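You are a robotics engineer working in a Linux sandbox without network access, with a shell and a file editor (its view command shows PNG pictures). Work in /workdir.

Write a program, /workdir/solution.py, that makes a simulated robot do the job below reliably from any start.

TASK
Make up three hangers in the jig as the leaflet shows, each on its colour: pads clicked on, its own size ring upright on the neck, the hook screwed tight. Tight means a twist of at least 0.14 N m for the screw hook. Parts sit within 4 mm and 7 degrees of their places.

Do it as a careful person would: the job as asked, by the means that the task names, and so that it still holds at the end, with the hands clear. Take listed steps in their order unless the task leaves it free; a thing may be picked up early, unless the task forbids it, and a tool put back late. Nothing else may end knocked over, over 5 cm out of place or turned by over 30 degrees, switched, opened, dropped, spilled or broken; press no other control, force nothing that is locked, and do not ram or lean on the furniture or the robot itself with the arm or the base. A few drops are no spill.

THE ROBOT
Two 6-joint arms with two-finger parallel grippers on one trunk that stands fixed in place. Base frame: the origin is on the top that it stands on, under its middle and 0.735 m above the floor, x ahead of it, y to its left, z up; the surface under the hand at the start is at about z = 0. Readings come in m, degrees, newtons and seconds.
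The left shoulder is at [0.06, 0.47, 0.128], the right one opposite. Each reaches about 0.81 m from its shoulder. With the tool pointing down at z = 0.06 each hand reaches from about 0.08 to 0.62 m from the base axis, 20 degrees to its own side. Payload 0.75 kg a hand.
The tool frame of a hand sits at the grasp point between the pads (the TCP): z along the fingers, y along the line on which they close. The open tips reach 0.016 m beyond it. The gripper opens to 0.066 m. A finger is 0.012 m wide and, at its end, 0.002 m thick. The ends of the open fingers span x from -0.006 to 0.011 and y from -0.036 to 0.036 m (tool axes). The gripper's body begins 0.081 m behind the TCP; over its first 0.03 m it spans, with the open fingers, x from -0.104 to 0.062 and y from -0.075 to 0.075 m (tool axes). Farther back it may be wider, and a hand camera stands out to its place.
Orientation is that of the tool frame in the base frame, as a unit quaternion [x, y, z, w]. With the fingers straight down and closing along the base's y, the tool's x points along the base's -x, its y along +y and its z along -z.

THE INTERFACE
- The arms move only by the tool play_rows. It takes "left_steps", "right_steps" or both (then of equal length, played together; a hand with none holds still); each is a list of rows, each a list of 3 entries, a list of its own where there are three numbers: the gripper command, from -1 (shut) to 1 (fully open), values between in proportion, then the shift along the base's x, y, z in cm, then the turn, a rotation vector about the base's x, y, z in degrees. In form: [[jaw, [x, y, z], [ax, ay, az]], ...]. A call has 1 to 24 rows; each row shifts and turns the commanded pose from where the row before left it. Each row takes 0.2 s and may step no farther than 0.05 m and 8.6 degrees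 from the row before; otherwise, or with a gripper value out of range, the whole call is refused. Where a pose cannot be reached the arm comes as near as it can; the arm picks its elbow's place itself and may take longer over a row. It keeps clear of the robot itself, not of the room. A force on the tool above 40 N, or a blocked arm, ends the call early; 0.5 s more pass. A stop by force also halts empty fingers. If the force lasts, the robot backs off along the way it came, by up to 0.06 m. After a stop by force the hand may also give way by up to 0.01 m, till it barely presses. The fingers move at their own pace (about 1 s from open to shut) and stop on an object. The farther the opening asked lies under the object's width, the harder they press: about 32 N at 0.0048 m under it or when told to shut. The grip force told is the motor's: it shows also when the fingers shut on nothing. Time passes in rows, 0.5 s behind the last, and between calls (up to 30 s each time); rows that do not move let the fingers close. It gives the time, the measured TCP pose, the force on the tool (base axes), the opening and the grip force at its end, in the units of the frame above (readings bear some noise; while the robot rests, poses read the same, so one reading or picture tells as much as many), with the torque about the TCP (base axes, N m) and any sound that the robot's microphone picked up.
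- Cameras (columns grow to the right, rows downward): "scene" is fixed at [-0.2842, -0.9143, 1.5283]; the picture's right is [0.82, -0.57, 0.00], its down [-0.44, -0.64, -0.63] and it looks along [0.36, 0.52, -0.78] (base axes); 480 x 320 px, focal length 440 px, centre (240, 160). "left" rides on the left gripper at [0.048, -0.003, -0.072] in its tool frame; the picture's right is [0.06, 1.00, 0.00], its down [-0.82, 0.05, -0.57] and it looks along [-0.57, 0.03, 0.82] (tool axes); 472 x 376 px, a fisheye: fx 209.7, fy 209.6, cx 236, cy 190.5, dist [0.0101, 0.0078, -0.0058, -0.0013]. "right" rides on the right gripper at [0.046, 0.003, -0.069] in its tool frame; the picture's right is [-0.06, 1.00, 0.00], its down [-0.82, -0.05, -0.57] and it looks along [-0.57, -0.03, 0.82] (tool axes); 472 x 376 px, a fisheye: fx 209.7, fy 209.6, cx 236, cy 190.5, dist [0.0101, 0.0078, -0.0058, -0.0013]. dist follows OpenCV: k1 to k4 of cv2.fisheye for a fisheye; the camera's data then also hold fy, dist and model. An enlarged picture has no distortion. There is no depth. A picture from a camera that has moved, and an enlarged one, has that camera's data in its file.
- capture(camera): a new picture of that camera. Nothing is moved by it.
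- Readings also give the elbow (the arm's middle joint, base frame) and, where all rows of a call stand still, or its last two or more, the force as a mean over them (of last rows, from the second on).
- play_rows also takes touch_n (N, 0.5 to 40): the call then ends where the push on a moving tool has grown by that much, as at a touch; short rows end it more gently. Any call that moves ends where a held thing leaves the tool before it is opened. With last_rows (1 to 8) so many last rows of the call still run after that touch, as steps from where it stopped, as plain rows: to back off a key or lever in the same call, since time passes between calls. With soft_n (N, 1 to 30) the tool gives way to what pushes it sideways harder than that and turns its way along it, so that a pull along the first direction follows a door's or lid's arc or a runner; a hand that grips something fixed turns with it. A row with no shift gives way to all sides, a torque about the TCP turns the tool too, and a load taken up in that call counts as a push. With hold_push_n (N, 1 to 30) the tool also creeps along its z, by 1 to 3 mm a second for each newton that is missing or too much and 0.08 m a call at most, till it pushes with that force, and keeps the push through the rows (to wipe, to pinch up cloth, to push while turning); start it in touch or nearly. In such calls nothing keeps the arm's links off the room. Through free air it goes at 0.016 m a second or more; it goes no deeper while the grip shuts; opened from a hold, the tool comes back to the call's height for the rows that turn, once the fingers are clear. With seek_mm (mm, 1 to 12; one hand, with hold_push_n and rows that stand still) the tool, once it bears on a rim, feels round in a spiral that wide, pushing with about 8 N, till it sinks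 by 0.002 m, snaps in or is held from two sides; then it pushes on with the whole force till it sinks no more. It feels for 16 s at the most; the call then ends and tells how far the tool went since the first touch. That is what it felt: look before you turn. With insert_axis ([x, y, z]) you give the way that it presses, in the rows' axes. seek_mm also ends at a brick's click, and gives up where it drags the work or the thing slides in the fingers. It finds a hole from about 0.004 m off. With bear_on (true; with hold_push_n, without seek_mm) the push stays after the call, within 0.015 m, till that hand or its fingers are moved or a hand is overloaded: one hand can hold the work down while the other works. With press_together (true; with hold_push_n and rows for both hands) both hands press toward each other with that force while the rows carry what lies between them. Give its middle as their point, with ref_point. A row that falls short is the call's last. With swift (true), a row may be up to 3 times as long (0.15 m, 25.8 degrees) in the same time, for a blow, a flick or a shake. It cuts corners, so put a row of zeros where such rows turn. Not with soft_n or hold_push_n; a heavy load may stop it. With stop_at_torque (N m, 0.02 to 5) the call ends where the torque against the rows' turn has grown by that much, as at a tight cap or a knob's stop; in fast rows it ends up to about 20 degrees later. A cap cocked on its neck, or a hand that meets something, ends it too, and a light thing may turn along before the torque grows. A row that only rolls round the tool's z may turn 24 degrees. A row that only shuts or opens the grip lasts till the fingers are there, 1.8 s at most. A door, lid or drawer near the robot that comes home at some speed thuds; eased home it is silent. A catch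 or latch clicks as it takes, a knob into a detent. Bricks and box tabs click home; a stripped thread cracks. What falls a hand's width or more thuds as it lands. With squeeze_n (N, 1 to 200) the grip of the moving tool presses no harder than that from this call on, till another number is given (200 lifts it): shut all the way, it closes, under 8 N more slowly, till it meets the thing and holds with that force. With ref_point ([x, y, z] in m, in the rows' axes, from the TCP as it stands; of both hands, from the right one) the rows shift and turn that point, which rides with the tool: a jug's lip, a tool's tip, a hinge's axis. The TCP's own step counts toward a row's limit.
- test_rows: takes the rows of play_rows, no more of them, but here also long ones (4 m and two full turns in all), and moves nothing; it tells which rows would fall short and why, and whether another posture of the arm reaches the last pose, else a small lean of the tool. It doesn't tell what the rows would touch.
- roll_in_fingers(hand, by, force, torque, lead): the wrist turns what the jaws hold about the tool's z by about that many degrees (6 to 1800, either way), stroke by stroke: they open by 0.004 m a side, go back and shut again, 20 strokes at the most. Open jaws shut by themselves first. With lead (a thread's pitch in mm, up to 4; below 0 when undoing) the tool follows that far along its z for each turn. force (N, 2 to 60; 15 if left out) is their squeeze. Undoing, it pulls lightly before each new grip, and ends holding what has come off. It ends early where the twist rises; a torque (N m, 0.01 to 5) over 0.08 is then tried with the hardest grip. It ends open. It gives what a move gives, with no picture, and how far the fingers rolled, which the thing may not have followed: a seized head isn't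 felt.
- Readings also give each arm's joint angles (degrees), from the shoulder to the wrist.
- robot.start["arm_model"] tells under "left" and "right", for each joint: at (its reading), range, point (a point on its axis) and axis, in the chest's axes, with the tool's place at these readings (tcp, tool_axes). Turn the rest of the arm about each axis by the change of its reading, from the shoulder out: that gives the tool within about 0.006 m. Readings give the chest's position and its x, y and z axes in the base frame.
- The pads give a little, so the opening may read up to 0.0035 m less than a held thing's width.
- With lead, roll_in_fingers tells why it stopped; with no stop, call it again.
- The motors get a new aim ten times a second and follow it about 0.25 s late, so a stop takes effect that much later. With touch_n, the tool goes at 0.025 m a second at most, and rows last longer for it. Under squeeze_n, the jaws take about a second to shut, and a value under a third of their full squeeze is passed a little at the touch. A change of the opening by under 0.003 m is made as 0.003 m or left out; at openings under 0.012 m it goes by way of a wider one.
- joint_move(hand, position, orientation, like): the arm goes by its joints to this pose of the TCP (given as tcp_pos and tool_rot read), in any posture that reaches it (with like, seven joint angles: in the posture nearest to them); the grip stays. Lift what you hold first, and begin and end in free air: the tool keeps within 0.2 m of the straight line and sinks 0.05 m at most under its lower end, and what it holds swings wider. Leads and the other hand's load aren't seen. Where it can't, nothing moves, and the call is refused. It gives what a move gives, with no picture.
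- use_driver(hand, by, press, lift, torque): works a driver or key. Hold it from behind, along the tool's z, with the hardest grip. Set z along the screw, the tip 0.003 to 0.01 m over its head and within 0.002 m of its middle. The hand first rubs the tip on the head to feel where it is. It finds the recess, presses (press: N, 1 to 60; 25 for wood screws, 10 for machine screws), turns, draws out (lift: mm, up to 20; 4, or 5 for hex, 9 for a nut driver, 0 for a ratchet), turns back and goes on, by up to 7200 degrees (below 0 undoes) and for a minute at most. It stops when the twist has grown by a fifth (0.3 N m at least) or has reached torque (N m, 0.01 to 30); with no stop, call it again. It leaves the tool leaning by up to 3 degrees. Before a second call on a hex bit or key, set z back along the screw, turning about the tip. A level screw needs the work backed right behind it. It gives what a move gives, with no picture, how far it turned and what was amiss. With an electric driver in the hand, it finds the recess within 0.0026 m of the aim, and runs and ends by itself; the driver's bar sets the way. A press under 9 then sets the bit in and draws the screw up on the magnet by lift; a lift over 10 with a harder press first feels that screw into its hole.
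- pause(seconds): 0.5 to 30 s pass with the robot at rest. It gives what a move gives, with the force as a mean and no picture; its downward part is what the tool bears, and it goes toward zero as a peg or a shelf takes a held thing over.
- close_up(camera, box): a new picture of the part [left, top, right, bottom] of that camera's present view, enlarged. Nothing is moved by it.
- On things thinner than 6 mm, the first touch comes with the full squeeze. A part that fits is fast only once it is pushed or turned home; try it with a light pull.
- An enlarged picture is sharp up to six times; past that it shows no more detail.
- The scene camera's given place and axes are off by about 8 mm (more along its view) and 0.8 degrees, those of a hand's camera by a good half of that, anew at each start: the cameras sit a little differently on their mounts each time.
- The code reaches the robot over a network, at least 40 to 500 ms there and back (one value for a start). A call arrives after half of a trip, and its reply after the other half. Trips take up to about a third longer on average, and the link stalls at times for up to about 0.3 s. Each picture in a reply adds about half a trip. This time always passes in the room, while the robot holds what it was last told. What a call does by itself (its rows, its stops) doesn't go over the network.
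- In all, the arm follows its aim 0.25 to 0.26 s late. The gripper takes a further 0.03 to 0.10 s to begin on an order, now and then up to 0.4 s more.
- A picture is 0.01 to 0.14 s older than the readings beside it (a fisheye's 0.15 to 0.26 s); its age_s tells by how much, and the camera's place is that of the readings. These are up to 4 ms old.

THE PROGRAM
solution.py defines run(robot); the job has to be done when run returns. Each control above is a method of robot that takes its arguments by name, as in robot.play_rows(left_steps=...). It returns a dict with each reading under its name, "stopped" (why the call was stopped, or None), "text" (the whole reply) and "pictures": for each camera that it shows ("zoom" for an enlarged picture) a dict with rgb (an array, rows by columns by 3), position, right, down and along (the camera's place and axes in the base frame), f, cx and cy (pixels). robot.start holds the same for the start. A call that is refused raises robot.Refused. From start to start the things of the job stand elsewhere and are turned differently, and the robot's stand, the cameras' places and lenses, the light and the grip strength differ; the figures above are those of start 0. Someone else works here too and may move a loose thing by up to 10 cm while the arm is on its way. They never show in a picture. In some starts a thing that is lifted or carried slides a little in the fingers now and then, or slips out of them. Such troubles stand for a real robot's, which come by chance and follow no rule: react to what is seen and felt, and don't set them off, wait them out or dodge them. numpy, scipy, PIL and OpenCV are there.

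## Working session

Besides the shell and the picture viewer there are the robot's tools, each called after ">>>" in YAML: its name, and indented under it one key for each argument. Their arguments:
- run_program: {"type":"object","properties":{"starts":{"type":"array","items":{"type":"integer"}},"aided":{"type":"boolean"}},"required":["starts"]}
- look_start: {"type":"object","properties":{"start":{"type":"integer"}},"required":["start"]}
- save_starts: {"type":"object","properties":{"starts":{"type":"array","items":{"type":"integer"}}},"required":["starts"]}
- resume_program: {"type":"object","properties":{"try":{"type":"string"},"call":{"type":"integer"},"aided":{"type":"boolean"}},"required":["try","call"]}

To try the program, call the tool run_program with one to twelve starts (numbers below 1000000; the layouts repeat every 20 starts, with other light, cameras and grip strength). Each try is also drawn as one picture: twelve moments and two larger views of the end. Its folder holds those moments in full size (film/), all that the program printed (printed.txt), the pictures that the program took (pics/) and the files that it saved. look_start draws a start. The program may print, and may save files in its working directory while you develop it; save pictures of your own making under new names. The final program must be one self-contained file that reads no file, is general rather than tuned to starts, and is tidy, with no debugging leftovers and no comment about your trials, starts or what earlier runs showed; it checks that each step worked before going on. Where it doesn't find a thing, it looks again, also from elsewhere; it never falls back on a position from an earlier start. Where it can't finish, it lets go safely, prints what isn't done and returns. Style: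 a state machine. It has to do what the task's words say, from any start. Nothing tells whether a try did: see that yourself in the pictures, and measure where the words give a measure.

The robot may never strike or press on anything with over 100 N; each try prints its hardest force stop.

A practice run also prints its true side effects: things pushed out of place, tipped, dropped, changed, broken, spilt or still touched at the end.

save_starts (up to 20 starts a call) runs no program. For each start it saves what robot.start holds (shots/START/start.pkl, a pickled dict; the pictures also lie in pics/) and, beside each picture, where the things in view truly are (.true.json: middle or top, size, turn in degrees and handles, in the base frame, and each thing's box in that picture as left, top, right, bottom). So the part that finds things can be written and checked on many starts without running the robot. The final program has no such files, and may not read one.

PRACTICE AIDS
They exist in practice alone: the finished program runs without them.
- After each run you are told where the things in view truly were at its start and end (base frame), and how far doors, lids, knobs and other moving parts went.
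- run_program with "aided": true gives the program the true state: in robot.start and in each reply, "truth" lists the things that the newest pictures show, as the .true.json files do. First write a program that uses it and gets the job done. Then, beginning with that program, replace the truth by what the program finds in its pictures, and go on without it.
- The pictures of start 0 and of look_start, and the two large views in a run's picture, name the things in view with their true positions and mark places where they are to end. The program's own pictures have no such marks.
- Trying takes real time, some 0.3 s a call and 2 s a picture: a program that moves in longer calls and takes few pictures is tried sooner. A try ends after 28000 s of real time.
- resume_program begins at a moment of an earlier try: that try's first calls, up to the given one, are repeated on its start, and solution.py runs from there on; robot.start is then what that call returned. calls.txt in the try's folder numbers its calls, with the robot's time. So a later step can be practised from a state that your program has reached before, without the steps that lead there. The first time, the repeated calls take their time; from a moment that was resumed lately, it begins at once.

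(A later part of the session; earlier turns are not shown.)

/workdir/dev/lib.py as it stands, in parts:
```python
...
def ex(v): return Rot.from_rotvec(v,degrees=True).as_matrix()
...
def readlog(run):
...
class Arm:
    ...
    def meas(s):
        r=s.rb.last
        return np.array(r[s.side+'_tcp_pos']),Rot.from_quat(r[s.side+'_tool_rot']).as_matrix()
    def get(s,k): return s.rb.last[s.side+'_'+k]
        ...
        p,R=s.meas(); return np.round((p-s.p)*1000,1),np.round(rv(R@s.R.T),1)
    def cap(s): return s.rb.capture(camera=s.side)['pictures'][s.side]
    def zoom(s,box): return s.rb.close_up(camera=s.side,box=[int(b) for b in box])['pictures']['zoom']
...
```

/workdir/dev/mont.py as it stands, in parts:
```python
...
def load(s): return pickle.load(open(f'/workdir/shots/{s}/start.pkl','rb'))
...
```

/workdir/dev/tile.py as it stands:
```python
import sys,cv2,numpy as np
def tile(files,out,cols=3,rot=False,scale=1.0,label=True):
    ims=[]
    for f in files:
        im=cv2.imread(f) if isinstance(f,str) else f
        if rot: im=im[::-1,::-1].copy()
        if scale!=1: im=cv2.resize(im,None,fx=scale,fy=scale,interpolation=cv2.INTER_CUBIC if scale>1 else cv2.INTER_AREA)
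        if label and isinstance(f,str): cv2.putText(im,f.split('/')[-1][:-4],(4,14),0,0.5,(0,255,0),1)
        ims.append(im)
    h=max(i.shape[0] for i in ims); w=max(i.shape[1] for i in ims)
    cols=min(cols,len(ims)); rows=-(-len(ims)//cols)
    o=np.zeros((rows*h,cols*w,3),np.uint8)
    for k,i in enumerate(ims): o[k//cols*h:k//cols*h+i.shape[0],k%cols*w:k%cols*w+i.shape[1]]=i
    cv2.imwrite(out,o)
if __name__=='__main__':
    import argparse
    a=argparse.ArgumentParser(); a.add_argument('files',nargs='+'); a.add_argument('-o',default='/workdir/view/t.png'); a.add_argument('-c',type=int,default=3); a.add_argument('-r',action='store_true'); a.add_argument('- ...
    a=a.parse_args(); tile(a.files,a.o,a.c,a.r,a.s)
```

```bash
cd /workdir/dev; cat > an2.py <<'E'
from lib import *
import glob
np.set_printoptions(suppress=True,linewidth=200,precision=2)
for r in (7,8,9):
    l=readlog(r); print(r,l[0][4],l[-1][4],l[-1][2]['time'])
    for tag,q,m,e,t,f in pickle.load(open(glob.glob(f'/workdir/runs/00{r}*/out.pkl')[0],'rb'))[:40 if r==7 else 20]:
        print(f'{tag:8}',t,m-q,*e,f)
E
python3 an2.py
```

```text
7 1798502153.455217 1798502210.9408987 79.3
direct   5.5 [ 0.18 -0.99  1.73 -0.19 -0.38  0.42] [-3.2  5.8 -0.5] [ 0.1  0.3 -0.2] [-4.2, 4.1, 0.4]
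pause    7.1 [ 0.18 -0.99  1.63 -0.19 -0.38  0.42] [-3.   5.5 -0.5] [ 0.1  0.3 -0.2] [-3.4, 4.2, -0.6]
still    8.2 [ 0.18 -0.99  1.63 -0.19 -0.38  0.42] [-2.9  5.4 -0.4] [ 0.1  0.3 -0.2] [-3.8, 3.9, -0.1]
still    9.1 [ 0.18 -0.99  1.53 -0.19 -0.38  0.42] [-2.8  5.3 -0.4] [ 0.   0.2 -0.2] [-2.8, 3.8, -0.3]
dither4  13.5 [-0.02 -0.09  1.03  0.11 -0.28  0.02] [-2.4  3.2 -4.4] [ 0.6  0.3 -0.1] [-1.3, 1.0, -0.6]
direct   15.1 [-0.21  1.05  0.1   0.23 -0.23  0.03] [-0.1 -0.8 -8.4] [ 0.7  0.4 -0.2] [6.2, -6.6, -1.0]
pause    16.6 [-0.21  0.95  0.1   0.23 -0.23  0.03] [-0.2 -0.5 -8.3] [ 0.7  0.4 -0.2] [4.3, -5.9, -1.6]
still    17.6 [-0.21  0.95  0.2   0.23 -0.23  0.03] [-0.3 -0.4 -8.2] [ 0.7  0.4 -0.2] [5.7, -4.5, -0.4]
still    18.6 [-0.21  0.95  0.2   0.23 -0.23  0.03] [-0.3 -0.3 -8.1] [ 0.7  0.4 -0.2] [4.5, -5.7, -0.8]
dither8  23.0 [-0.01  0.25  1.   -0.07 -0.33  0.03] [-2.5  2.3 -7.1] [0.7 0.6 0. ] [2.5, -2.8, 0.2]
direct   24.3 [-0.02 -0.82  1.48 -0.02 -0.31  0.24] [-3.8  4.1 -1. ] [ 0.3  0.1 -0.3] [-4.6, 4.6, -0.7]
pause    25.9 [-0.02 -0.82  1.38 -0.02 -0.31  0.24] [-3.6  3.9 -0.9] [ 0.3  0.1 -0.3] [-3.6, 4.4, 0.0]
still    26.9 [-0.02 -0.82  1.38 -0.02 -0.31  0.24] [-3.5  3.7 -0.8] [ 0.3  0.1 -0.3] [-2.9, 4.5, -0.1]
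still    27.9 [-0.02 -0.72  1.38 -0.02 -0.31  0.24] [-3.4  3.6 -0.8] [ 0.3  0.1 -0.3] [-2.2, 3.2, -0.3]
dither4  32.2 [-0.02 -0.02  0.78 -0.02 -0.41 -0.06] [-1.3  1.4 -4.2] [0.3 0.2 0. ] [1.2, -1.5, 0.4]
direct   33.6 [ 0.24  0.44  0.89  0.02 -0.92 -0.03] [ 0.7  2.  -8.2] [0.4 0.3 0.3] [5.5, -5.9, -1.0]
pause    35.2 [ 0.24  0.44  0.99  0.02 -0.92 -0.03] [ 0.5  2.2 -8.1] [0.4 0.3 0.3] [3.8, -5.9, -0.3]
still    36.2 [ 0.24  0.34  0.99  0.02 -0.82 -0.03] [ 0.4  2.3 -8. ] [0.4 0.3 0.3] [3.8, -5.6, -1.0]
still    37.1 [ 0.24  0.34  0.99  0.02 -0.82 -0.03] [ 0.3  2.4 -7.9] [0.4 0.3 0.3] [3.7, -6.1, -0.3]
dither8  41.5 [ 0.04 -0.06  1.09 -0.18 -0.42 -0.03] [-2.4  2.5 -5.1] [0.3 0.4 0.2] [0.9, -1.5, -0.2]
direct   43.1 [-0.01 -0.94  1.45 -0.16 -0.27  0.04] [-4.2  3.8  0.2] [0.1 0.3 0.1] [-3.3, 4.3, -0.3]
pause    44.8 [-0.01 -0.94  1.35 -0.16 -0.27  0.04] [-4.   3.5  0.3] [0.1 0.3 0.1] [-2.9, 3.1, 0.2]
still    45.8 [-0.01 -0.94  1.35 -0.16 -0.27  0.04] [-3.9  3.4  0.3] [0.1 0.1 0.1] [-3.1, 4.7, -0.3]
still    46.8 [-0.01 -0.84  1.35 -0.16 -0.27  0.04] [-3.8  3.3  0.4] [0.1 0.1 0.1] [-2.3, 3.7, 1.1]
dither4  51.1 [ 0.09 -0.24  1.25 -0.16 -0.57  0.04] [-2.4  3.  -4.5] [0.2 0.5 0.2] [2.3, -3.4, 0.6]
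direct   52.5 [-0.04  0.51  0.96 -0.06 -0.78  0.05] [-1.2  0.6 -8.9] [ 0.4  0.4 -0. ] [4.7, -5.0, -1.3]
pause    54.1 [-0.04  0.51  0.96 -0.06 -0.68  0.05] [-1.3  0.8 -8.7] [ 0.4  0.4 -0. ] [3.7, -5.5, -0.5]
still    55.0 [-0.04  0.51  0.96 -0.06 -0.68  0.05] [-1.4  0.9 -8.6] [ 0.4  0.4 -0. ] [3.9, -4.2, -1.2]
still    56.0 [-0.04  0.41  0.96 -0.06 -0.68  0.05] [-1.4  1.  -8.5] [ 0.4  0.4 -0. ] [2.7, -4.1, -0.9]
dither8  60.4 [-0.04  0.11  1.06 -0.16 -0.68 -0.25] [-1.9  1.7 -6.4] [0.3 0.4 0.2] [2.5, -2.2, 0.7]
direct   62.0 [-0.08 -1.16  1.64  0.13 -0.55  0.14] [-3.1  4.2  1.2] [-0.  -0.2 -0.1] [-2.1, 2.5, -0.6]
pause    63.5 [-0.08 -1.16  1.54  0.13 -0.55  0.04] [-3.1  4.   1.2] [-0.1 -0.2 -0.1] [-2.3, 3.0, 0.4]
still    64.5 [-0.08 -1.16  1.54  0.13 -0.55  0.04] [-3.   3.9  1.2] [-0.1 -0.2 -0.1] [-2.0, 2.5, 0.0]
still    65.6 [-0.08 -1.16  1.54  0.13 -0.55  0.04] [-3.   3.8  1.1] [-0.1 -0.2 -0.1] [-2.3, 1.9, 0.9]
dither4  70.0 [ 0.02 -0.26  1.14 -0.07 -0.75 -0.26] [-1.6  2.  -3.6] [0.  0.  0.3] [2.5, -3.6, 1.4]
direct   71.4 [-0.    0.65  0.76 -0.06 -0.47  0.14] [-1.5  1.6 -9.3] [ 0.8  0.7 -0.1] [6.1, -6.4, -0.1]
pause    72.9 [-0.    0.65  0.76 -0.06 -0.47  0.14] [-1.6  1.8 -9.1] [ 0.7  0.6 -0.1] [4.6, -6.5, 0.1]
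still    73.9 [-0.    0.65  0.86 -0.06 -0.47  0.14] [-1.6  1.8 -9. ] [ 0.7  0.6 -0.1] [4.0, -5.6, 0.3]
still    74.9 [-0.    0.55  0.86 -0.06 -0.47  0.14] [-1.7  1.9 -8.9] [ 0.7  0.6 -0.1] [4.9, -5.1, -0.1]
dither8  79.3 [-0.    0.15  1.06 -0.06 -0.57 -0.16] [-2.1  2.5 -6.5] [0.5 0.5 0.3] [2.6, -3.1, -0.1]Traceback (most recent call last):
  File "/workdir/dev/an2.py", line 5, in <module>
    l=readlog(r); print(r,l[0][4],l[-1][4],l[-1][2]['time'])
  File "/workdir/dev/lib.py", line 28, in readlog
    p=glob.glob(f'/workdir/runs/{run:03d}_*/log.pkl')[0] if isinstance(run,int) else run
      ~~~~~~~~~~~~~~~~~~~~~~~~~~~~~~~~~~~~~~~~~~~~~~~^^^
IndexError: list index out of range
```

```bash
cd /workdir; cat >> dev/tile.py <<'E'
E
cat > dev/grid.py <<'E'
import sys,cv2,numpy as np
def grid(f,s=3,box=None,step=20,gain=1.0):
    im=cv2.imread(f) if isinstance(f,str) else f
    x0,y0,x1,y1=box or (0,0,im.shape[1],im.shape[0])
    im=cv2.resize(im[y0:y1,x0:x1],None,fx=s,fy=s,interpolation=cv2.INTER_CUBIC)
    im=np.clip(im*float(gain),0,255).astype(np.uint8)
    for x in range(-(-x0//step)*step,x1,step):
        for y in range(-(-y0//step)*step,y1,step):
            cv2.circle(im,(int((x-x0)*s),int((y-y0)*s)),1,(0,255,0),-1)
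        cv2.putText(im,str(x),(int((x-x0)*s)-10,10),0,0.35,(0,255,0),1)
    for y in range(-(-y0//step)*step,y1,step): cv2.putText(im,str(y),(0,int((y-y0)*s)+4),0,0.35,(0,255,0),1)
    return im
if __name__=='__main__':
    cv2.imwrite('/workdir/view/g.png',grid(sys.argv[1],float(sys.argv[2]),eval(sys.argv[3]) if len(sys.argv)>3 else None))
E
python3 dev/grid.py runs/004_start0/pics/004_zoom.png 3
```

```text
(no output)
```

View /workdir/view/g.png

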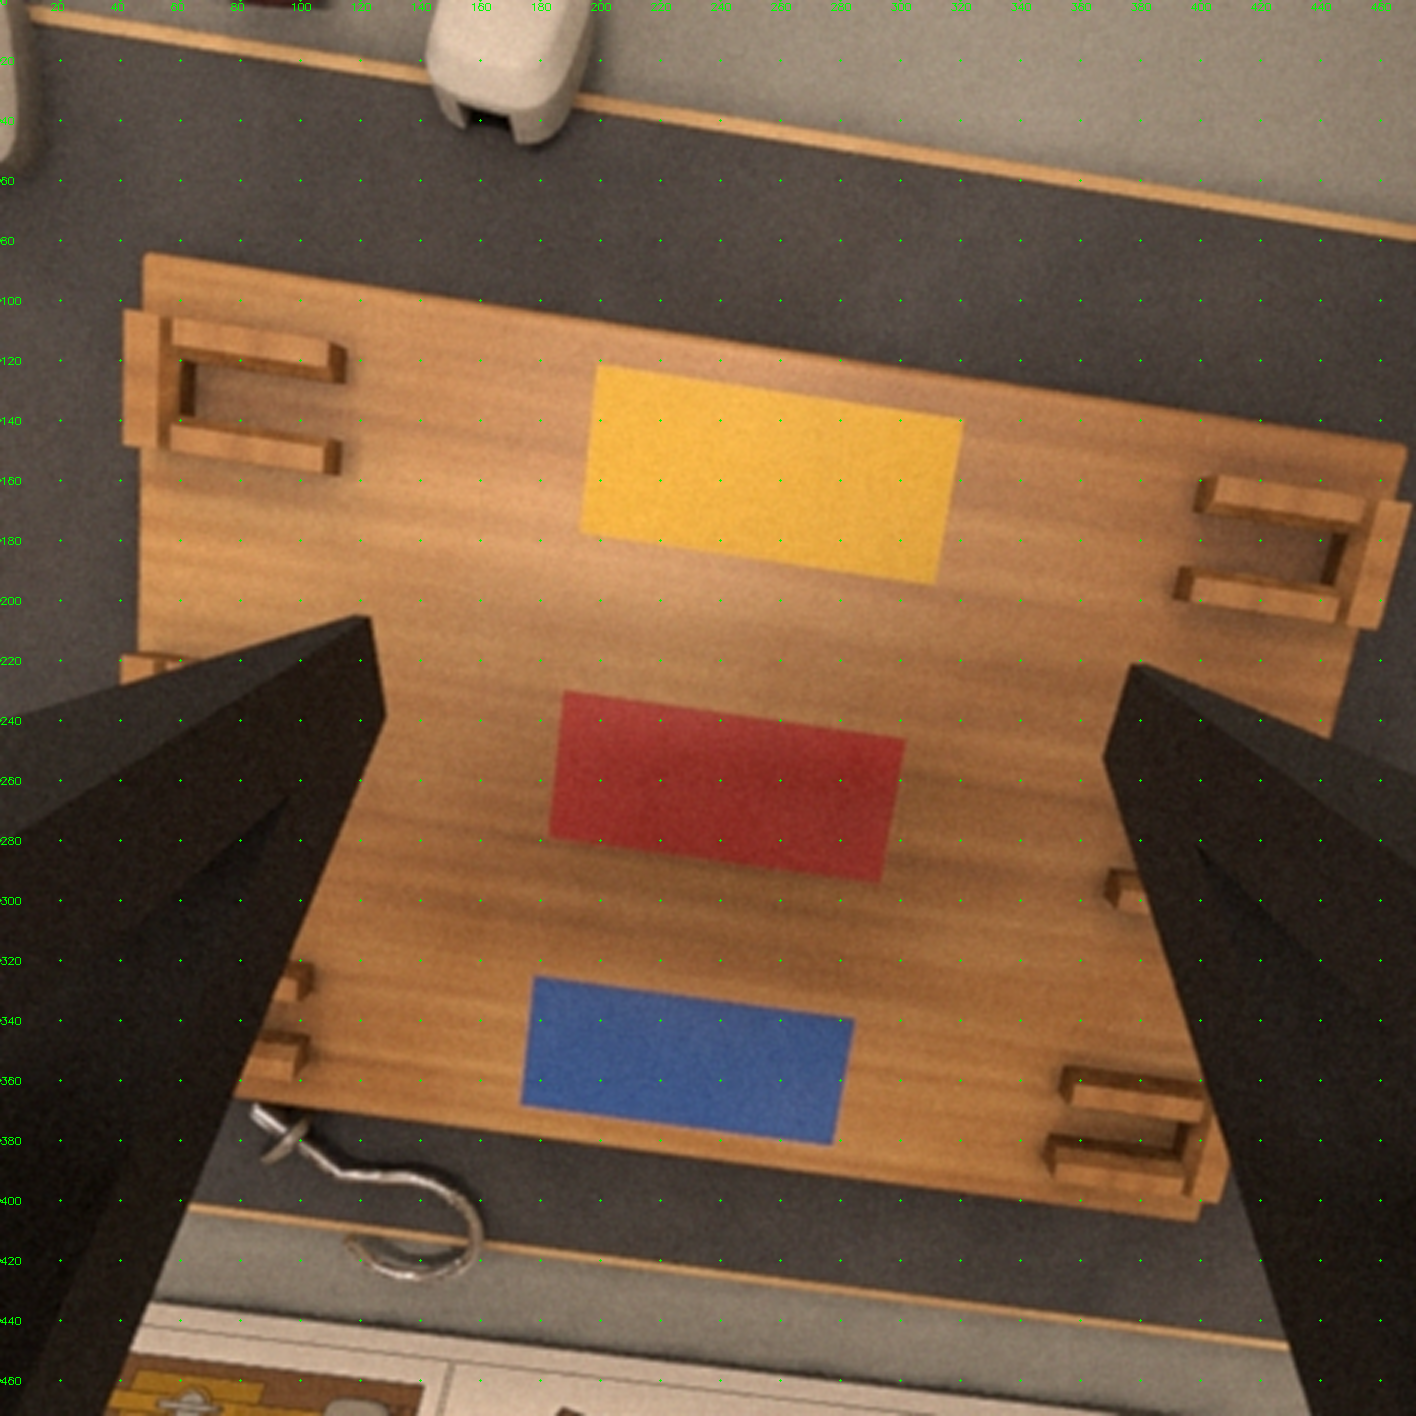

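```bash
cd /workdir/dev; cat > m1.py <<'E'
from lib import *
import json
from scipy.optimize import least_squares
np.set_printoptions(suppress=True,linewidth=200,precision=2)
pic={k:np.array(v) if isinstance(v,list) else v for k,v in json.load(open('/workdir/runs/004_start0/pics/004_zoom.json')).items()}
R0=np.stack([pic['right'],pic['down'],pic['along']],1); t0=pic['position']
uv=np.array([(145,253),(1408,443),(1198,1221),(597,364),(964,420),(937,585),(580,533),(564,691),(906,739),(880,882),(550,836),(534,975),(855,1019),(832,1145),(521,1104)])/3
def pts(x):
    P=[(-.11,-.155),(-.11,.155),(.11,.155)]
    for k in (-1,0,1): P+=[(k*x[0]-x[1],-x[2]),(k*x[0]-x[1],x[2]),(k*x[0]+x[1],x[2]),(k*x[0]+x[1],-x[2])]
    return np.c_[np.array(P)+[0.37,0.09],np.full(15,0.029)]
def cam(x): return ex(x[3:6])@R0,t0+x[6:9]
def f(x):
    R,t=cam(x); c=(pts(x)-t)@R
    return (np.c_[pic['cx']+pic['f']*c[:,0]/c[:,2],pic['cy']+pic['f']*c[:,1]/c[:,2]]-uv).ravel()
s=least_squares(f,np.r_[.08,.02,.04,np.zeros(6)]); print(s.x[:3]*1000,s.x[3:6],s.x[6:]*1000,s.fun)
R,t=cam(s.x)
def back(u,v,z):
    d=R@[(u/3-pic['cx'])/pic['f'],(v/3-pic['cy'])/pic['f'],1]; return (t+d*(z-t[2])/d[2]-[0.37,0.09,0])*1000
for n,u,v,z in [('stop',125,309,.043),('stop',160,316,.043),('stop',158,447,.043),('stop',124,443,.043),('stop',1380,500,.043),('stop',1411,505,.043),('stop',1376,629,.043),('rail',172,319,.04),('rail',331,342,.04),('rail',328,367,.04),('rail',323,441,.04),('rail',323,467,.04),('railb',346,352,.029),('railb',345,384,.029),('railb',340,442,.029),('railb',338,474,.029),('rim',700,110,.011),('rim',700,126,.011),('rim',700,1269,.011),('rim',700,1280,.011)]: print(n,back(u,v,z))
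E
python3 m1.py; cd ../runs/004_start0/pics; python3 - <<'E'
import sys; sys.path.insert(0,'/workdir/dev')
from grid import *; from tile import *
tile([grid('008_zoom.png',2,(100,150,440,420),gain=1.5),grid('013_zoom.png',2,(50,150,390,472),gain=1.4),grid('021_zoom.png',2,(0,0,340,420),gain=1.2)],'/workdir/view/g.png',3)
E
```

```text
[80.42 20.   45.26] [-1.36  1.77  4.29] [-4.71  0.21  0.58] [-0.25  0.18  0.28  0.73 -0.23  0.25  0.19  0.25 -0.09 -0.06 -0.91 -0.43  0.09 -0.3  -0.03 -0.32  0.15 -0.16  0.22 -0.   -0.41  0.13  0.14  0.03  0.4  -0.3   0.48 -0.08  0.03  0.04]
stop [ -95.45 -151.57   43.  ]
stop [ -95.07 -143.6    43.  ]
stop [ -66.09 -143.63   43.  ]
stop [ -65.87 -151.57   43.  ]
stop [-94.83 143.83  43.  ]
stop [-94.75 151.41  43.  ]
stop [-65.24 151.24  43.  ]
rail [ -95.14 -142.43   40.  ]
rail [ -95.32 -105.61   40.  ]
rail [ -89.73 -106.02   40.  ]
rail [ -72.99 -106.35   40.  ]
rail [ -67.05 -106.05   40.  ]
railb [ -94.75 -106.12   29.  ]
railb [ -87.37 -105.95   29.  ]
railb [ -73.63 -106.43   29.  ]
railb [ -65.93 -106.52   29.  ]
rim [-164.81  -29.47   11.  ]
rim [-161.31  -29.01   11.  ]
rim [160.6  13.5  11. ]
rim [164.58  14.03  11.  ]
```

View /workdir/view/g.png

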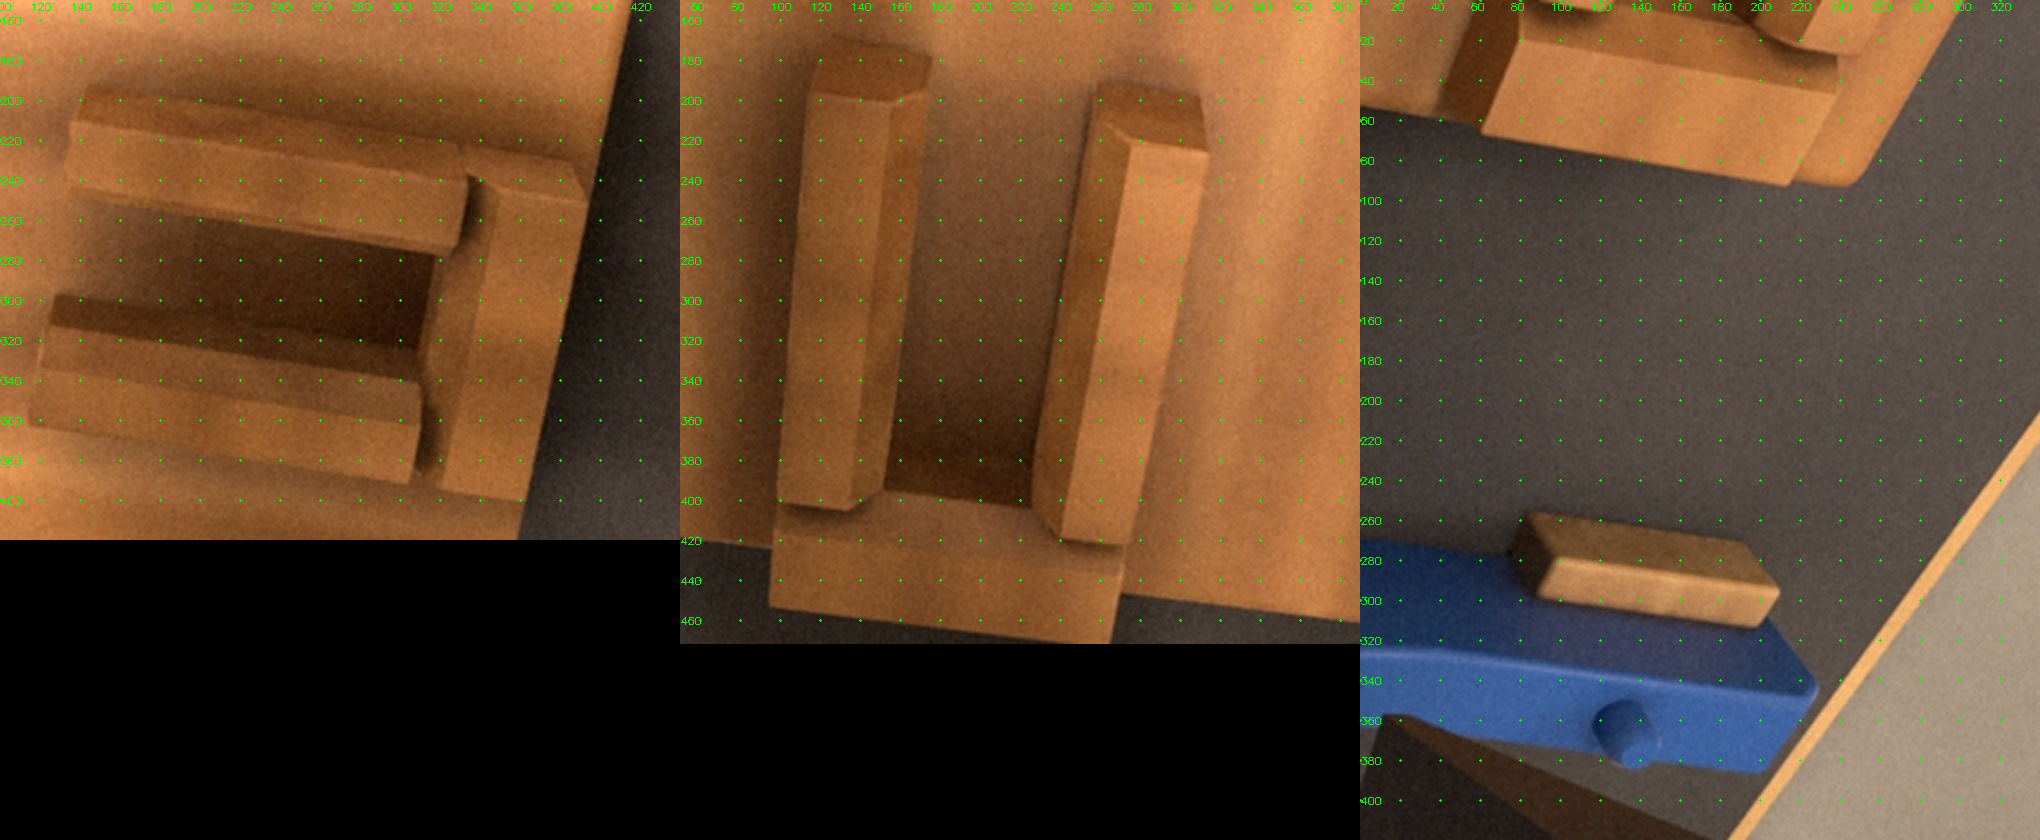

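```bash
mkdir -p /workdir/src; cd /workdir/src; cat > a_geometry.py <<'E'
import math

import cv2
import numpy as np
from scipy.spatial import ConvexHull
from scipy.spatial.transform import Rotation

MM = 0.001
X, Y, Z = np.eye(3)


# ---------------------------------------------------------------------------------------------
# Rigid poses (4 x 4 matrices; metres and degrees)
# ---------------------------------------------------------------------------------------------

def turn(vector):
    """Rotation matrix of a rotation vector in degrees."""
    return cv2.Rodrigues(np.radians(np.asarray(vector, float)))[0]


def turn_of(matrix):
    return Rotation.from_matrix(matrix[:3, :3]).as_rotvec(degrees=True)


def pose(place=(0, 0, 0), rotation=None):
    result = np.eye(4)
    result[:3, 3] = place
    if rotation is not None:
        result[:3, :3] = rotation
    return result


def spin(vector):
    return pose(rotation=turn(vector))


def inv(frame):
    return pose(-frame[:3, :3].T @ frame[:3, 3], frame[:3, :3].T)


def put(frame, points):
    return np.asarray(points, float) @ frame[:3, :3].T + frame[:3, 3]


def norm(vector):
    return float(np.linalg.norm(vector))


def unit(vectors):
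    return vectors / np.maximum(np.linalg.norm(vectors, axis=-1, keepdims=True), 1e-12)


def angle(a, b):
    return math.degrees(math.atan2(norm(np.cross(a, b)), np.dot(a, b)))


def heading(vector):
    return math.degrees(math.atan2(vector[1], vector[0]))


def wrap(degrees, period=360):
    return (degrees + period / 2) % period - period / 2


def swing(a, b):
    """The least rotation that takes direction a to direction b."""
    return turn(unit(np.cross(a, b)) * angle(a, b))


def gap(a, b):
    """Distance and angle between two poses."""
    return norm(a[:3, 3] - b[:3, 3]), norm(turn_of(inv(a) @ b))


def blend(a, b, share):
    return pose(a[:3, 3] + share * (b[:3, 3] - a[:3, 3]),
                a[:3, :3] @ turn(share * turn_of(inv(a) @ b)))


def about(point, rotation):
    """The motion that turns things about a point."""
    return pose(point - rotation @ point, rotation)


# ---------------------------------------------------------------------------------------------
# Shapes: edges to be matched in pictures, and convex lumps that hide things or are in the way
# ---------------------------------------------------------------------------------------------

ANY, BRIGHT, DARK, WOOD, RED, YELLOW, BLUE = range(7)


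class Lump:
    def __init__(self, points):
        hull = ConvexHull(points)
        self.points = points[hull.vertices]
        self.planes = np.unique(hull.equations.round(7), axis=0)
        self.centre = (self.points.min(0) + self.points.max(0)) / 2
        self.radius = np.linalg.norm(self.points - self.centre, axis=1).max()

    def blocks(self, points, eye, grow):
        """Which of the points it hides from the eye."""
        ways = points - eye
        share = np.clip(ways @ (self.centre - eye) / (ways * ways).sum(1), 0, 1)
        miss = np.linalg.norm(eye + share[:, None] * ways - self.centre, axis=1)
        near = np.flatnonzero(miss < self.radius + 2 * abs(grow))
        hidden = np.zeros(len(points), bool)
        if len(near):
            rate = ways[near] @ self.planes[:, :3].T
            rate[np.abs(rate) < 1e-12] = 1e-12
            cross = (grow - self.planes[:, 3] - self.planes[:, :3] @ eye) / rate
            enter = np.where(rate < 0, cross, 0).max(1)
            hidden[near] = enter < np.where(rate > 0, cross, 1).min(1).clip(max=1)
        return hidden

    def distance(self, points):
        """A lower bound of the points' distance from it, below zero inside."""
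        return (points @ self.planes[:, :3].T + self.planes[:, 3]).max(1)


class Shape:
    """Sizes are given in mm and kept in m."""

    def __init__(self, spacing):
        self.spacing = spacing
        self.lumps = []
        self.samples = np.zeros((0, 15))

    def lump(self, points):
        self.lumps.append(Lump(np.reshape(points, (-1, 3)) * MM))

    def edges(self, starts, ends, faces_a, faces_b, colour, creased, spacing=None):
        """Samples edges that lie between faces of the given normals."""
        lengths = np.linalg.norm(ends - starts, axis=1)
        counts = np.ceil(lengths / (spacing or self.spacing) - 1e-6).astype(int)
        index = np.repeat(np.arange(len(counts)), counts)
        share = (np.arange(len(index)) - (counts.cumsum() - counts)[index] + 0.5) / counts[index]
        points = starts[index] + share[:, None] * (ends - starts)[index]
        self.samples = np.vstack([self.samples, np.column_stack([
            points * MM, unit(ends - starts)[index], faces_a[index], faces_b[index],
            np.full(len(index), colour), np.broadcast_to(creased, len(counts))[index],
            (lengths[index] / counts[index]) * MM])])

    def mark(self, corners, colour, spacing=None):
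        """The border of a flat patch that faces up, of that colour to the left of the way round."""
        starts = np.asarray(corners, float)
        ends = np.roll(starts, -1, 0)
        up = np.tile(Z, (len(starts), 1))
        self.edges(starts, ends, up, unit(np.cross(ends - starts, up)), colour, 2, spacing)

    def loft(self, loops, colour, crease=40, solid=True, spacing=None):
        """A closed surface through loops that have the same number of points."""
        loops = np.asarray(loops, float)
        closed = np.allclose(loops[0], loops[-1])
        ahead = np.roll(loops, -1, 1)
        faces = np.cross(ahead[1:] - loops[:-1], loops[1:] - ahead[:-1])
        caps = np.cross(loops, ahead).sum(1)
        volume = (faces * loops[:-1]).sum() + caps[-1] @ loops[-1, 0] - caps[0] @ loops[0, 0]
        faces, caps = unit(faces) * np.sign(volume), unit(caps) * np.sign(volume)
        flat = np.ones((1, loops.shape[1], 1))
        below = np.concatenate([faces[-1:] if closed else -caps[0] * flat, faces])
        above = np.concatenate([faces, faces[:1] if closed else caps[-1] * flat])
        last = len(loops) - closed
        for group in ((loops[:last], ahead[:last], below[:last], above[:last]),
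                      (loops[:-1], loops[1:], faces, np.roll(faces, 1, 1))):
            starts, ends, a, b = (part.reshape(-1, 3) for part in group)
            bend = (a * b).sum(1)
            keep = bend < 1 - 1e-6
            self.edges(starts[keep], ends[keep], a[keep], b[keep], colour,
                       bend[keep] < math.cos(math.radians(crease)), spacing)
        if solid:
            self.lump(loops)

    def box(self, low, high, colour, **options):
        self.loft([[(low[0], low[1], z), (high[0], low[1], z), (high[0], high[1], z),
                    (low[0], high[1], z)] for z in (low[2], high[2])], colour, **options)

    def lathe(self, profile, colour, centre=(0, 0, 0), sides=32, **options):
        """A body of revolution about z, from (radius, height) pairs."""
        self.loft([circle(radius, height, sides) + centre for radius, height in profile],
                  colour, **options)

    def blocks(self, points, eye, grow):
        hidden = np.zeros(len(points), bool)
        for lump in self.lumps:
            hidden |= lump.blocks(points, eye, grow)
        return hidden


def circle(radius, height, sides):
    steps = np.arange(sides) * 2 * math.pi / sides
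    return np.column_stack([radius * np.cos(steps), radius * np.sin(steps), np.full(sides, height)])
E
cat > b_vision.py <<'E'
from a_geometry import *  # DEV


# ---------------------------------------------------------------------------------------------
# Pictures, and the fitting of shapes to their edges
# ---------------------------------------------------------------------------------------------

class View:
    """A picture. Its frame has x to the right, y down and z along the line of sight."""

    def __init__(self, picture):
        self.rgb = np.asarray(picture["rgb"])
        self.frame = pose(picture["position"], Rotation.from_matrix(np.column_stack(
            [picture["right"], picture["down"], picture["along"]])).as_matrix())
        self.focal = np.array([picture["f"], picture.get("fy", picture["f"])])
        self.middle = np.array([picture["cx"], picture["cy"]]) - 0.5
        self.dist = np.asarray(picture["dist"]) if picture.get("model") == "fisheye" else None
        self.height, self.width = self.rgb.shape[:2]
        self.screens = []

    def bend(self, theta):
        return theta * (1 + sum(k * theta ** (2 * n + 2) for n, k in enumerate(self.dist)))

    def project(self, local):
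        """Pixels of points that are given in the camera's frame."""
        if self.dist is None:
            scale = 1 / np.maximum(local[..., 2], 1e-4)
        else:
            radius = np.maximum(np.hypot(local[..., 0], local[..., 1]), 1e-9)
            scale = self.bend(np.minimum(np.arctan2(radius, local[..., 2]), 1.4)) / radius
        return local[..., :2] * scale[..., None] * self.focal + self.middle

    def pixels(self, points):
        return self.project(put(inv(self.frame), points))

    def rays(self, pixels):
        """Directions in the base frame."""
        flat = (np.asarray(pixels, float) - self.middle) / self.focal
        depth = np.ones(flat.shape[:-1])
        if self.dist is not None:
            radius = np.maximum(np.linalg.norm(flat, axis=-1), 1e-9)
            theta = radius.copy()
            for _ in range(4):
                theta = np.minimum(theta + radius - self.bend(theta), 1.45)
            depth = radius / np.tan(theta)
        return unit(np.concatenate([flat, depth[..., None]], -1)) @ self.frame[:3, :3].T

    def on_level(self, pixels, height):
        rays = self.rays(pixels)
        eye = self.frame[:3, 3]
        return eye + rays * ((height - eye[2]) / np.minimum(rays[..., 2:], -0.05))

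    def shows(self, pixels, border=3):
        inside = ((pixels > border) & (pixels < [self.width - 1 - border, self.height - 1 - border]))
        inside = inside.all(-1)
        if self.dist is not None:
            offset = pixels - self.middle
            inside &= (np.linalg.norm(offset, axis=-1) < 226 - border) & (offset[..., 1] < 135)
        return inside

    def screened(self, points):
        """Which points (base frame) lie behind what rides with the camera."""
        hidden = np.zeros(len(points), bool)
        for shape, place, grow in self.screens:
            back = inv(self.frame @ place)
            hidden |= shape.blocks(put(back, points), put(back, self.frame[:3, 3]), grow)
        return hidden

    def colours(self, pixels):
        pixels = pixels.astype(np.float32)
        return cv2.remap(self.rgb.astype(np.float32), pixels[..., 0], pixels[..., 1],
                         cv2.INTER_LINEAR, borderMode=cv2.BORDER_REPLICATE)


def tint(rgb, colour):
    """A measure that is higher on a thing of that colour than round it."""
    r, g, b = rgb[..., 0], rgb[..., 1], rgb[..., 2]
    total = r + g + b + 30
    if colour in (BRIGHT, DARK):
        return np.log(total) * (0.35 if colour == BRIGHT else -0.35)
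    if colour == WOOD:
        return (r - b) / total + 0.15 * np.log(total)
    if colour == YELLOW:
        return 1.5 * (g - b) / total + 0.05 * np.log(total)
    return (r - g) / total if colour == RED else (b - r) / total


class Outline:
    """The edges of a placed shape that a view should show."""

    def __init__(self, view, shape, place, others=(), pitch=5.0, only=None):
        self.view = view
        samples = shape.samples if only is None else shape.samples[only(shape.samples[:, :3])]
        eye = put(inv(place), view.frame[:3, 3])
        sight = unit(eye - samples[:, :3])
        face_a, face_b = (samples[:, 6:9] * sight).sum(1), (samples[:, 9:12] * sight).sum(1)
        creased = samples[:, 13]
        rim = ((face_a > 0) != (face_b > 0)) & (creased < 2)
        keep = rim | ((creased == 1) & (np.minimum(face_a, face_b) > 0.08))
        keep |= (creased == 2) & (face_a > 0.15)
        samples, rim = samples[keep], rim[keep] | (creased[keep] == 2)
        points = put(place, samples[:, :3])
        pixels = view.pixels(points)
        along = view.pixels(points + samples[:, 3:6] @ place[:3, :3].T * 1e-5) - pixels
        length = np.linalg.norm(along, axis=1) * 1e5 * samples[:, 14]
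        keep = np.flatnonzero(view.shows(pixels) & ((points - view.frame[:3, 3]) @ view.frame[:3, 2] > 0.01))
        keep = keep[np.diff(np.floor(np.cumsum(np.minimum(length[keep] / pitch, 1)) + 0.5), prepend=0) > 0]
        keep = keep[~view.screened(points[keep])]
        for other, where in ((shape, place), *others):
            back = inv(where)
            keep = keep[~other.blocks(put(back, points[keep]), put(back, view.frame[:3, 3]), -0.25 * MM)]
        samples = samples[keep]
        self.local, self.pixels, self.along = samples[:, :3], pixels[keep], unit(along[keep])
        outward = (samples[:, 6:9] * (samples[:, 13:14] < 2) + samples[:, 9:12]) @ place[:3, :3].T
        across = self.along[:, ::-1] * [1, -1]
        sense = ((view.pixels(points[keep] + outward * 1e-5) - self.pixels) * across).sum(1)
        self.across = across * np.where(sense < 0, -1, 1)[:, None]
        self.colour = np.where(rim[keep], samples[:, 12], ANY)

    def find(self, reach):
        """Notes the three best edges across each sample: their offsets and strengths."""
        stride = max(1.0, reach / 14)
        steps = np.arange(-math.ceil(reach / stride) - 4, math.ceil(reach / stride) + 5) * stride
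        self.offsets = self.strengths = np.zeros((0, 3))
        if not len(self.pixels):
            return
        line = self.pixels[:, None] + steps[:, None] * self.across[:, None]
        taps = np.array([-1.5, 0, 1.5]) * stride
        rgb = self.view.colours(np.concatenate([line + t * self.along[:, None] for t in taps]))
        rgb = rgb.reshape(3, len(line), -1, 3).mean(0)
        inner, outer = (rgb[:, :-4] + rgb[:, 1:-3]) / 2, (rgb[:, 3:-1] + rgb[:, 4:]) / 2
        step = 0.35 * np.linalg.norm(np.log((inner + 10) / (outer + 10)), axis=2) / math.sqrt(3)
        for colour in np.unique(self.colour[self.colour != ANY]):
            rows = self.colour == colour
            step[rows] = tint(inner[rows], colour) - tint(outer[rows], colour)
        middle = step[:, 1:-1]
        peaks = np.where((middle >= step[:, :-2]) & (middle > step[:, 2:]), middle, 0)
        peaks *= self.view.shows(line[:, 3:-3], 1)
        best = np.argsort(-peaks, 1)[:, :3]
        rows = np.arange(len(line))[:, None]
        window = rgb[rows[..., None], best[..., None] + np.arange(7)]
        first, last = window[:, :, :2].mean(2), window[:, :, -2:].mean(2)
        change = (first - last)[:, :, None]
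        share = ((window - last[:, :, None]) * change).sum(3) / ((change * change).sum(3) + 1e-6)
        shift = np.clip(share[:, :, 1:-1].clip(-0.1, 1.1).sum(2) - 2.5, -1.5, 1.5)
        self.offsets = steps[best + 3] + shift * stride
        self.strengths = np.clip((peaks[rows, best] - 0.015) / 0.07, 0, 1)


class Fit:
    """Moves a pivot, and the shapes that ride on it, till their edges lie on those in the views.

    spread holds the doubt of the first guess, along (m) and about (degrees) the pivot's axes.
    reaches are the widths of the search in pixels, one for each round.
    """

    def __init__(self, views, parts, pivot, spread, reaches, others=(), only=None, pitch=5.0):
        sigma = np.concatenate([spread[:3], np.radians(spread[3:])])
        self.pivot = pivot
        for reach in reaches:
            placed = [(shape, self.pivot @ place) for shape, place in parts]
            self.outlines = []
            for view in views:
                for n, (shape, place) in enumerate(placed):
                    rest = [*placed[:n], *placed[n + 1:], *others]
                    outline = Outline(view, shape, place, rest, pitch, only)
                    outline.find(reach)
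                    outline.riding = put(parts[n][1], outline.local)
                    self.outlines.append(outline)
            self.count = sum(len(outline.pixels) for outline in self.outlines)
            self.share, self.doubt = 0.0, np.diag(sigma ** 2)
            if self.count < 8:
                break
            self.settle(pivot, sigma, reach)
        self.motion = self.pivot @ inv(pivot)
        self.error = math.sqrt(np.trace(self.doubt[:3, :3]))

    def shifts(self, pivot):
        return np.concatenate([((o.view.pixels(put(pivot, o.riding)) - o.pixels) * o.across).sum(1)
                               for o in self.outlines])

    def settle(self, start, sigma, reach):
        offsets = np.concatenate([outline.offsets for outline in self.outlines])
        strengths = np.concatenate([outline.strengths for outline in self.outlines])
        origin = self.pivot
        nudges = [pose(v[:3], turn(np.degrees(v[3:]))) for v in np.eye(6) * 1e-5]
        slope = np.column_stack([self.shifts(origin @ nudge) for nudge in nudges]) * 1e5
        moved = inv(start) @ origin
        before = np.concatenate([moved[:3, 3], np.radians(turn_of(moved))])
        change = np.zeros(6)
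        for width in np.geomspace(max(reach / 2, 1), max(reach / 10, 0.6), 10):
            miss = offsets - (slope @ change)[:, None]
            weight = strengths * np.exp(-0.5 * (miss / width) ** 2)
            weight /= weight.sum(1, keepdims=True) + 0.1
            scale = 1 / (4 * width ** 2)
            normal = scale * (slope.T * weight.sum(1)) @ slope + np.diag(sigma ** -2.0)
            pull = scale * slope.T @ (weight * miss).sum(1) - (before + change) / sigma ** 2
            change += np.linalg.solve(normal, pull)
        self.pivot = origin @ pose(change[:3], turn(np.degrees(change[3:])))
        self.doubt = np.linalg.inv(normal)
        self.matched = (strengths * (np.abs(miss) < max(1.5, reach / 5))).max(1)
        self.share = float(np.mean(self.matched > 0.25))
E
cat > c_models.py <<'E'
from b_vision import *  # DEV

BOARD_TOP = 11.0
PLATE_TOP = 29.0
PITCH = 80.0
PATCHES = {YELLOW: -1, RED: 0, BLUE: 1}


def make_bench(plate_top=PLATE_TOP, pitch=PITCH, px=20., py=45., rim=4., r_in=6.5, r_out=14.5, r_y0=105.5,
               r_y1=140.5, r_top=43., r_ch=3., r_cz=4., s_y1=150.5, jx=110., jy=155., bx=165., by=420., sx=115., sy=283., sp=70., s_r=7.5, s_top=25.):
    bench = Shape(4)
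    bench.box((-jx, -jy, BOARD_TOP), (jx, jy, plate_top), WOOD)
    for colour, k in PATCHES.items():
        x = k * pitch
        bench.mark([(x - px, -py, plate_top), (x + px, -py, plate_top), (x + px, py, plate_top),
                    (x - px, py, plate_top)], colour, 2)
        for end in (-1, 1):
            for side in (-1, 1):
                section = [(r_in, plate_top), (r_out, plate_top), (r_out, r_top), (r_in + r_ch, r_top), (r_in, r_top - r_cz)]
                bench.loft([[(x + side * a, end * y, z) for a, z in section] for y in (r_y0, r_y1)], ANY, 30, spacing=2)
            section = [(r_y1, plate_top), (s_y1, plate_top), (s_y1, r_top), (r_y1 + r_ch, r_top), (r_y1, r_top - r_cz)]
            bench.loft([[(x + a, end * y, z) for y, z in section] for a in (-r_out, r_out)], ANY, 30, spacing=2)
    a, b = bx - rim, by - rim
    bench.mark([(-a, -b, BOARD_TOP), (-a, b, BOARD_TOP), (a, b, BOARD_TOP), (a, -b, BOARD_TOP)], WOOD)
    return bench
E
cd ../dev; cat > vis.py <<'E'
import sys,json,glob,pickle; sys.path.insert(0,'/workdir/src')
from c_models import *
from tile import tile
from lib import readlog,joints
np.set_printoptions(suppress=True,linewidth=200,precision=2)
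def loadpic(f):
    p={k:np.array(v) if isinstance(v,list) else v for k,v in json.load(open(f[:-4]+'.json')).items()}
    p['rgb']=cv2.imread(f)[...,::-1].copy(); return p
COL={ANY:(255,255,255),BRIGHT:(0,255,0),DARK:(255,0,255),WOOD:(255,255,0),RED:(255,255,0),YELLOW:(255,0,0),BLUE:(0,255,255)}
def draw(view,items,s=2,gain=1.,pitch=3,text=None,others=()):
    im=cv2.resize(np.clip(view.rgb[...,::-1]*float(gain),0,255).astype(np.uint8),None,fx=s,fy=s,interpolation=cv2.INTER_CUBIC)
    for n,(sh,pl) in enumerate(items):
        o=Outline(view,sh,pl,list(items[:n])+list(items[n+1:])+list(others),pitch)
        for p,c in zip(o.pixels,o.colour):
            cv2.circle(im,tuple(np.round(((p+0.5)*s-0.5)*16).astype(int)),8,COL[int(c)],-1,cv2.LINE_AA,4)
    if text: cv2.putText(im,text,(4,16),0,0.55,(0,255,0),1)
    return im
def logviews(run):
    """(index, side, View, last reading) for every picture of a logged run"""
    l=readlog(run); last=l[0][2]; out=[]
    for i,(name,kw,r,tag,_) in enumerate(l):
        if 'time' in r: last=r
        for c,p in r.get('pictures',{}).items():
            side=kw.get('camera',c)
            v=View(p); v.side=side; v.reading=last; v.index=i; v.zoom=c=='zoom'; v.tag=tag; v.truth=r.get('truth')
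            out.append(v)
    return out
def tcp(r,side): return pose(r[side+'_tcp_pos'],Rotation.from_quat(r[side+'_tool_rot']).as_matrix())
E
cat > t1.py <<'E'
from vis import *
import time
t=time.time(); B=make_bench(); print(time.time()-t,B.samples.shape)
J=pose((0.37,0.09,0))
vs=[v for v in logviews(4) if v.side!='scene']
ims=[]
for v in vs:
    if v.zoom: continue
    t=time.time()
    T=tcp(v.reading,v.side)
    f=Fit([v],[(B,inv(T)@J)],T,np.array([.008]*3+[4]*3),[30,20,10,4,3])
    v.frame=inv(f.motion)@v.frame; Tt=inv(f.motion)@T
    print(v.index,v.side,f.count,round(f.share,2),(Tt-T)[:3,3]*1000,turn_of(Tt@inv(T)),round(time.time()-t,2))
    ims.append(draw(v,[(B,J)],1))
tile(ims,'/workdir/view/t.png',4)
E
python3 t1.py
```

```text
0.013192892074584961 (3866, 15)
0 right 634 0.72 [-12.79  -1.34  16.27] [3.09 2.97 6.25] 0.04
0 left 743 0.79 [-8.41  0.31 -3.22] [-2.12  1.93  3.9 ] 0.04
3 left 795 0.66 [-7.49  0.1   0.69] [-1.39  1.77  4.32] 0.04
6 left 877 0.74 [-6.7  -2.57 -0.44] [-1.34  1.42  5.87] 0.05
10 left 660 0.71 [-2.8  -4.14 -4.49] [-2.08  0.83  6.03] 0.04
13 left 570 0.87 [-3.1  -5.34 -4.05] [-2.1   0.92  5.4 ] 0.03
15 left 520 0.87 [-3.74 -4.76 -5.61] [-2.18  0.18  5.41] 0.03
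20 left 719 0.65 [-7.44 -2.73 -0.51] [-1.83  0.64  5.65] 0.04
24 right 494 0.4 [ 2.74  3.62 14.15] [3.21 3.67 2.91] 0.03
29 right 184 0.84 [-6.12 -0.63 15.33] [5.07 0.83 4.19] 0.02
32 right 230 0.83 [-6.52  0.48 16.95] [4.95 0.99 4.36] 0.02
34 right 721 0.51 [-13.16   5.98  16.12] [0.53 2.24 3.77] 0.04
```

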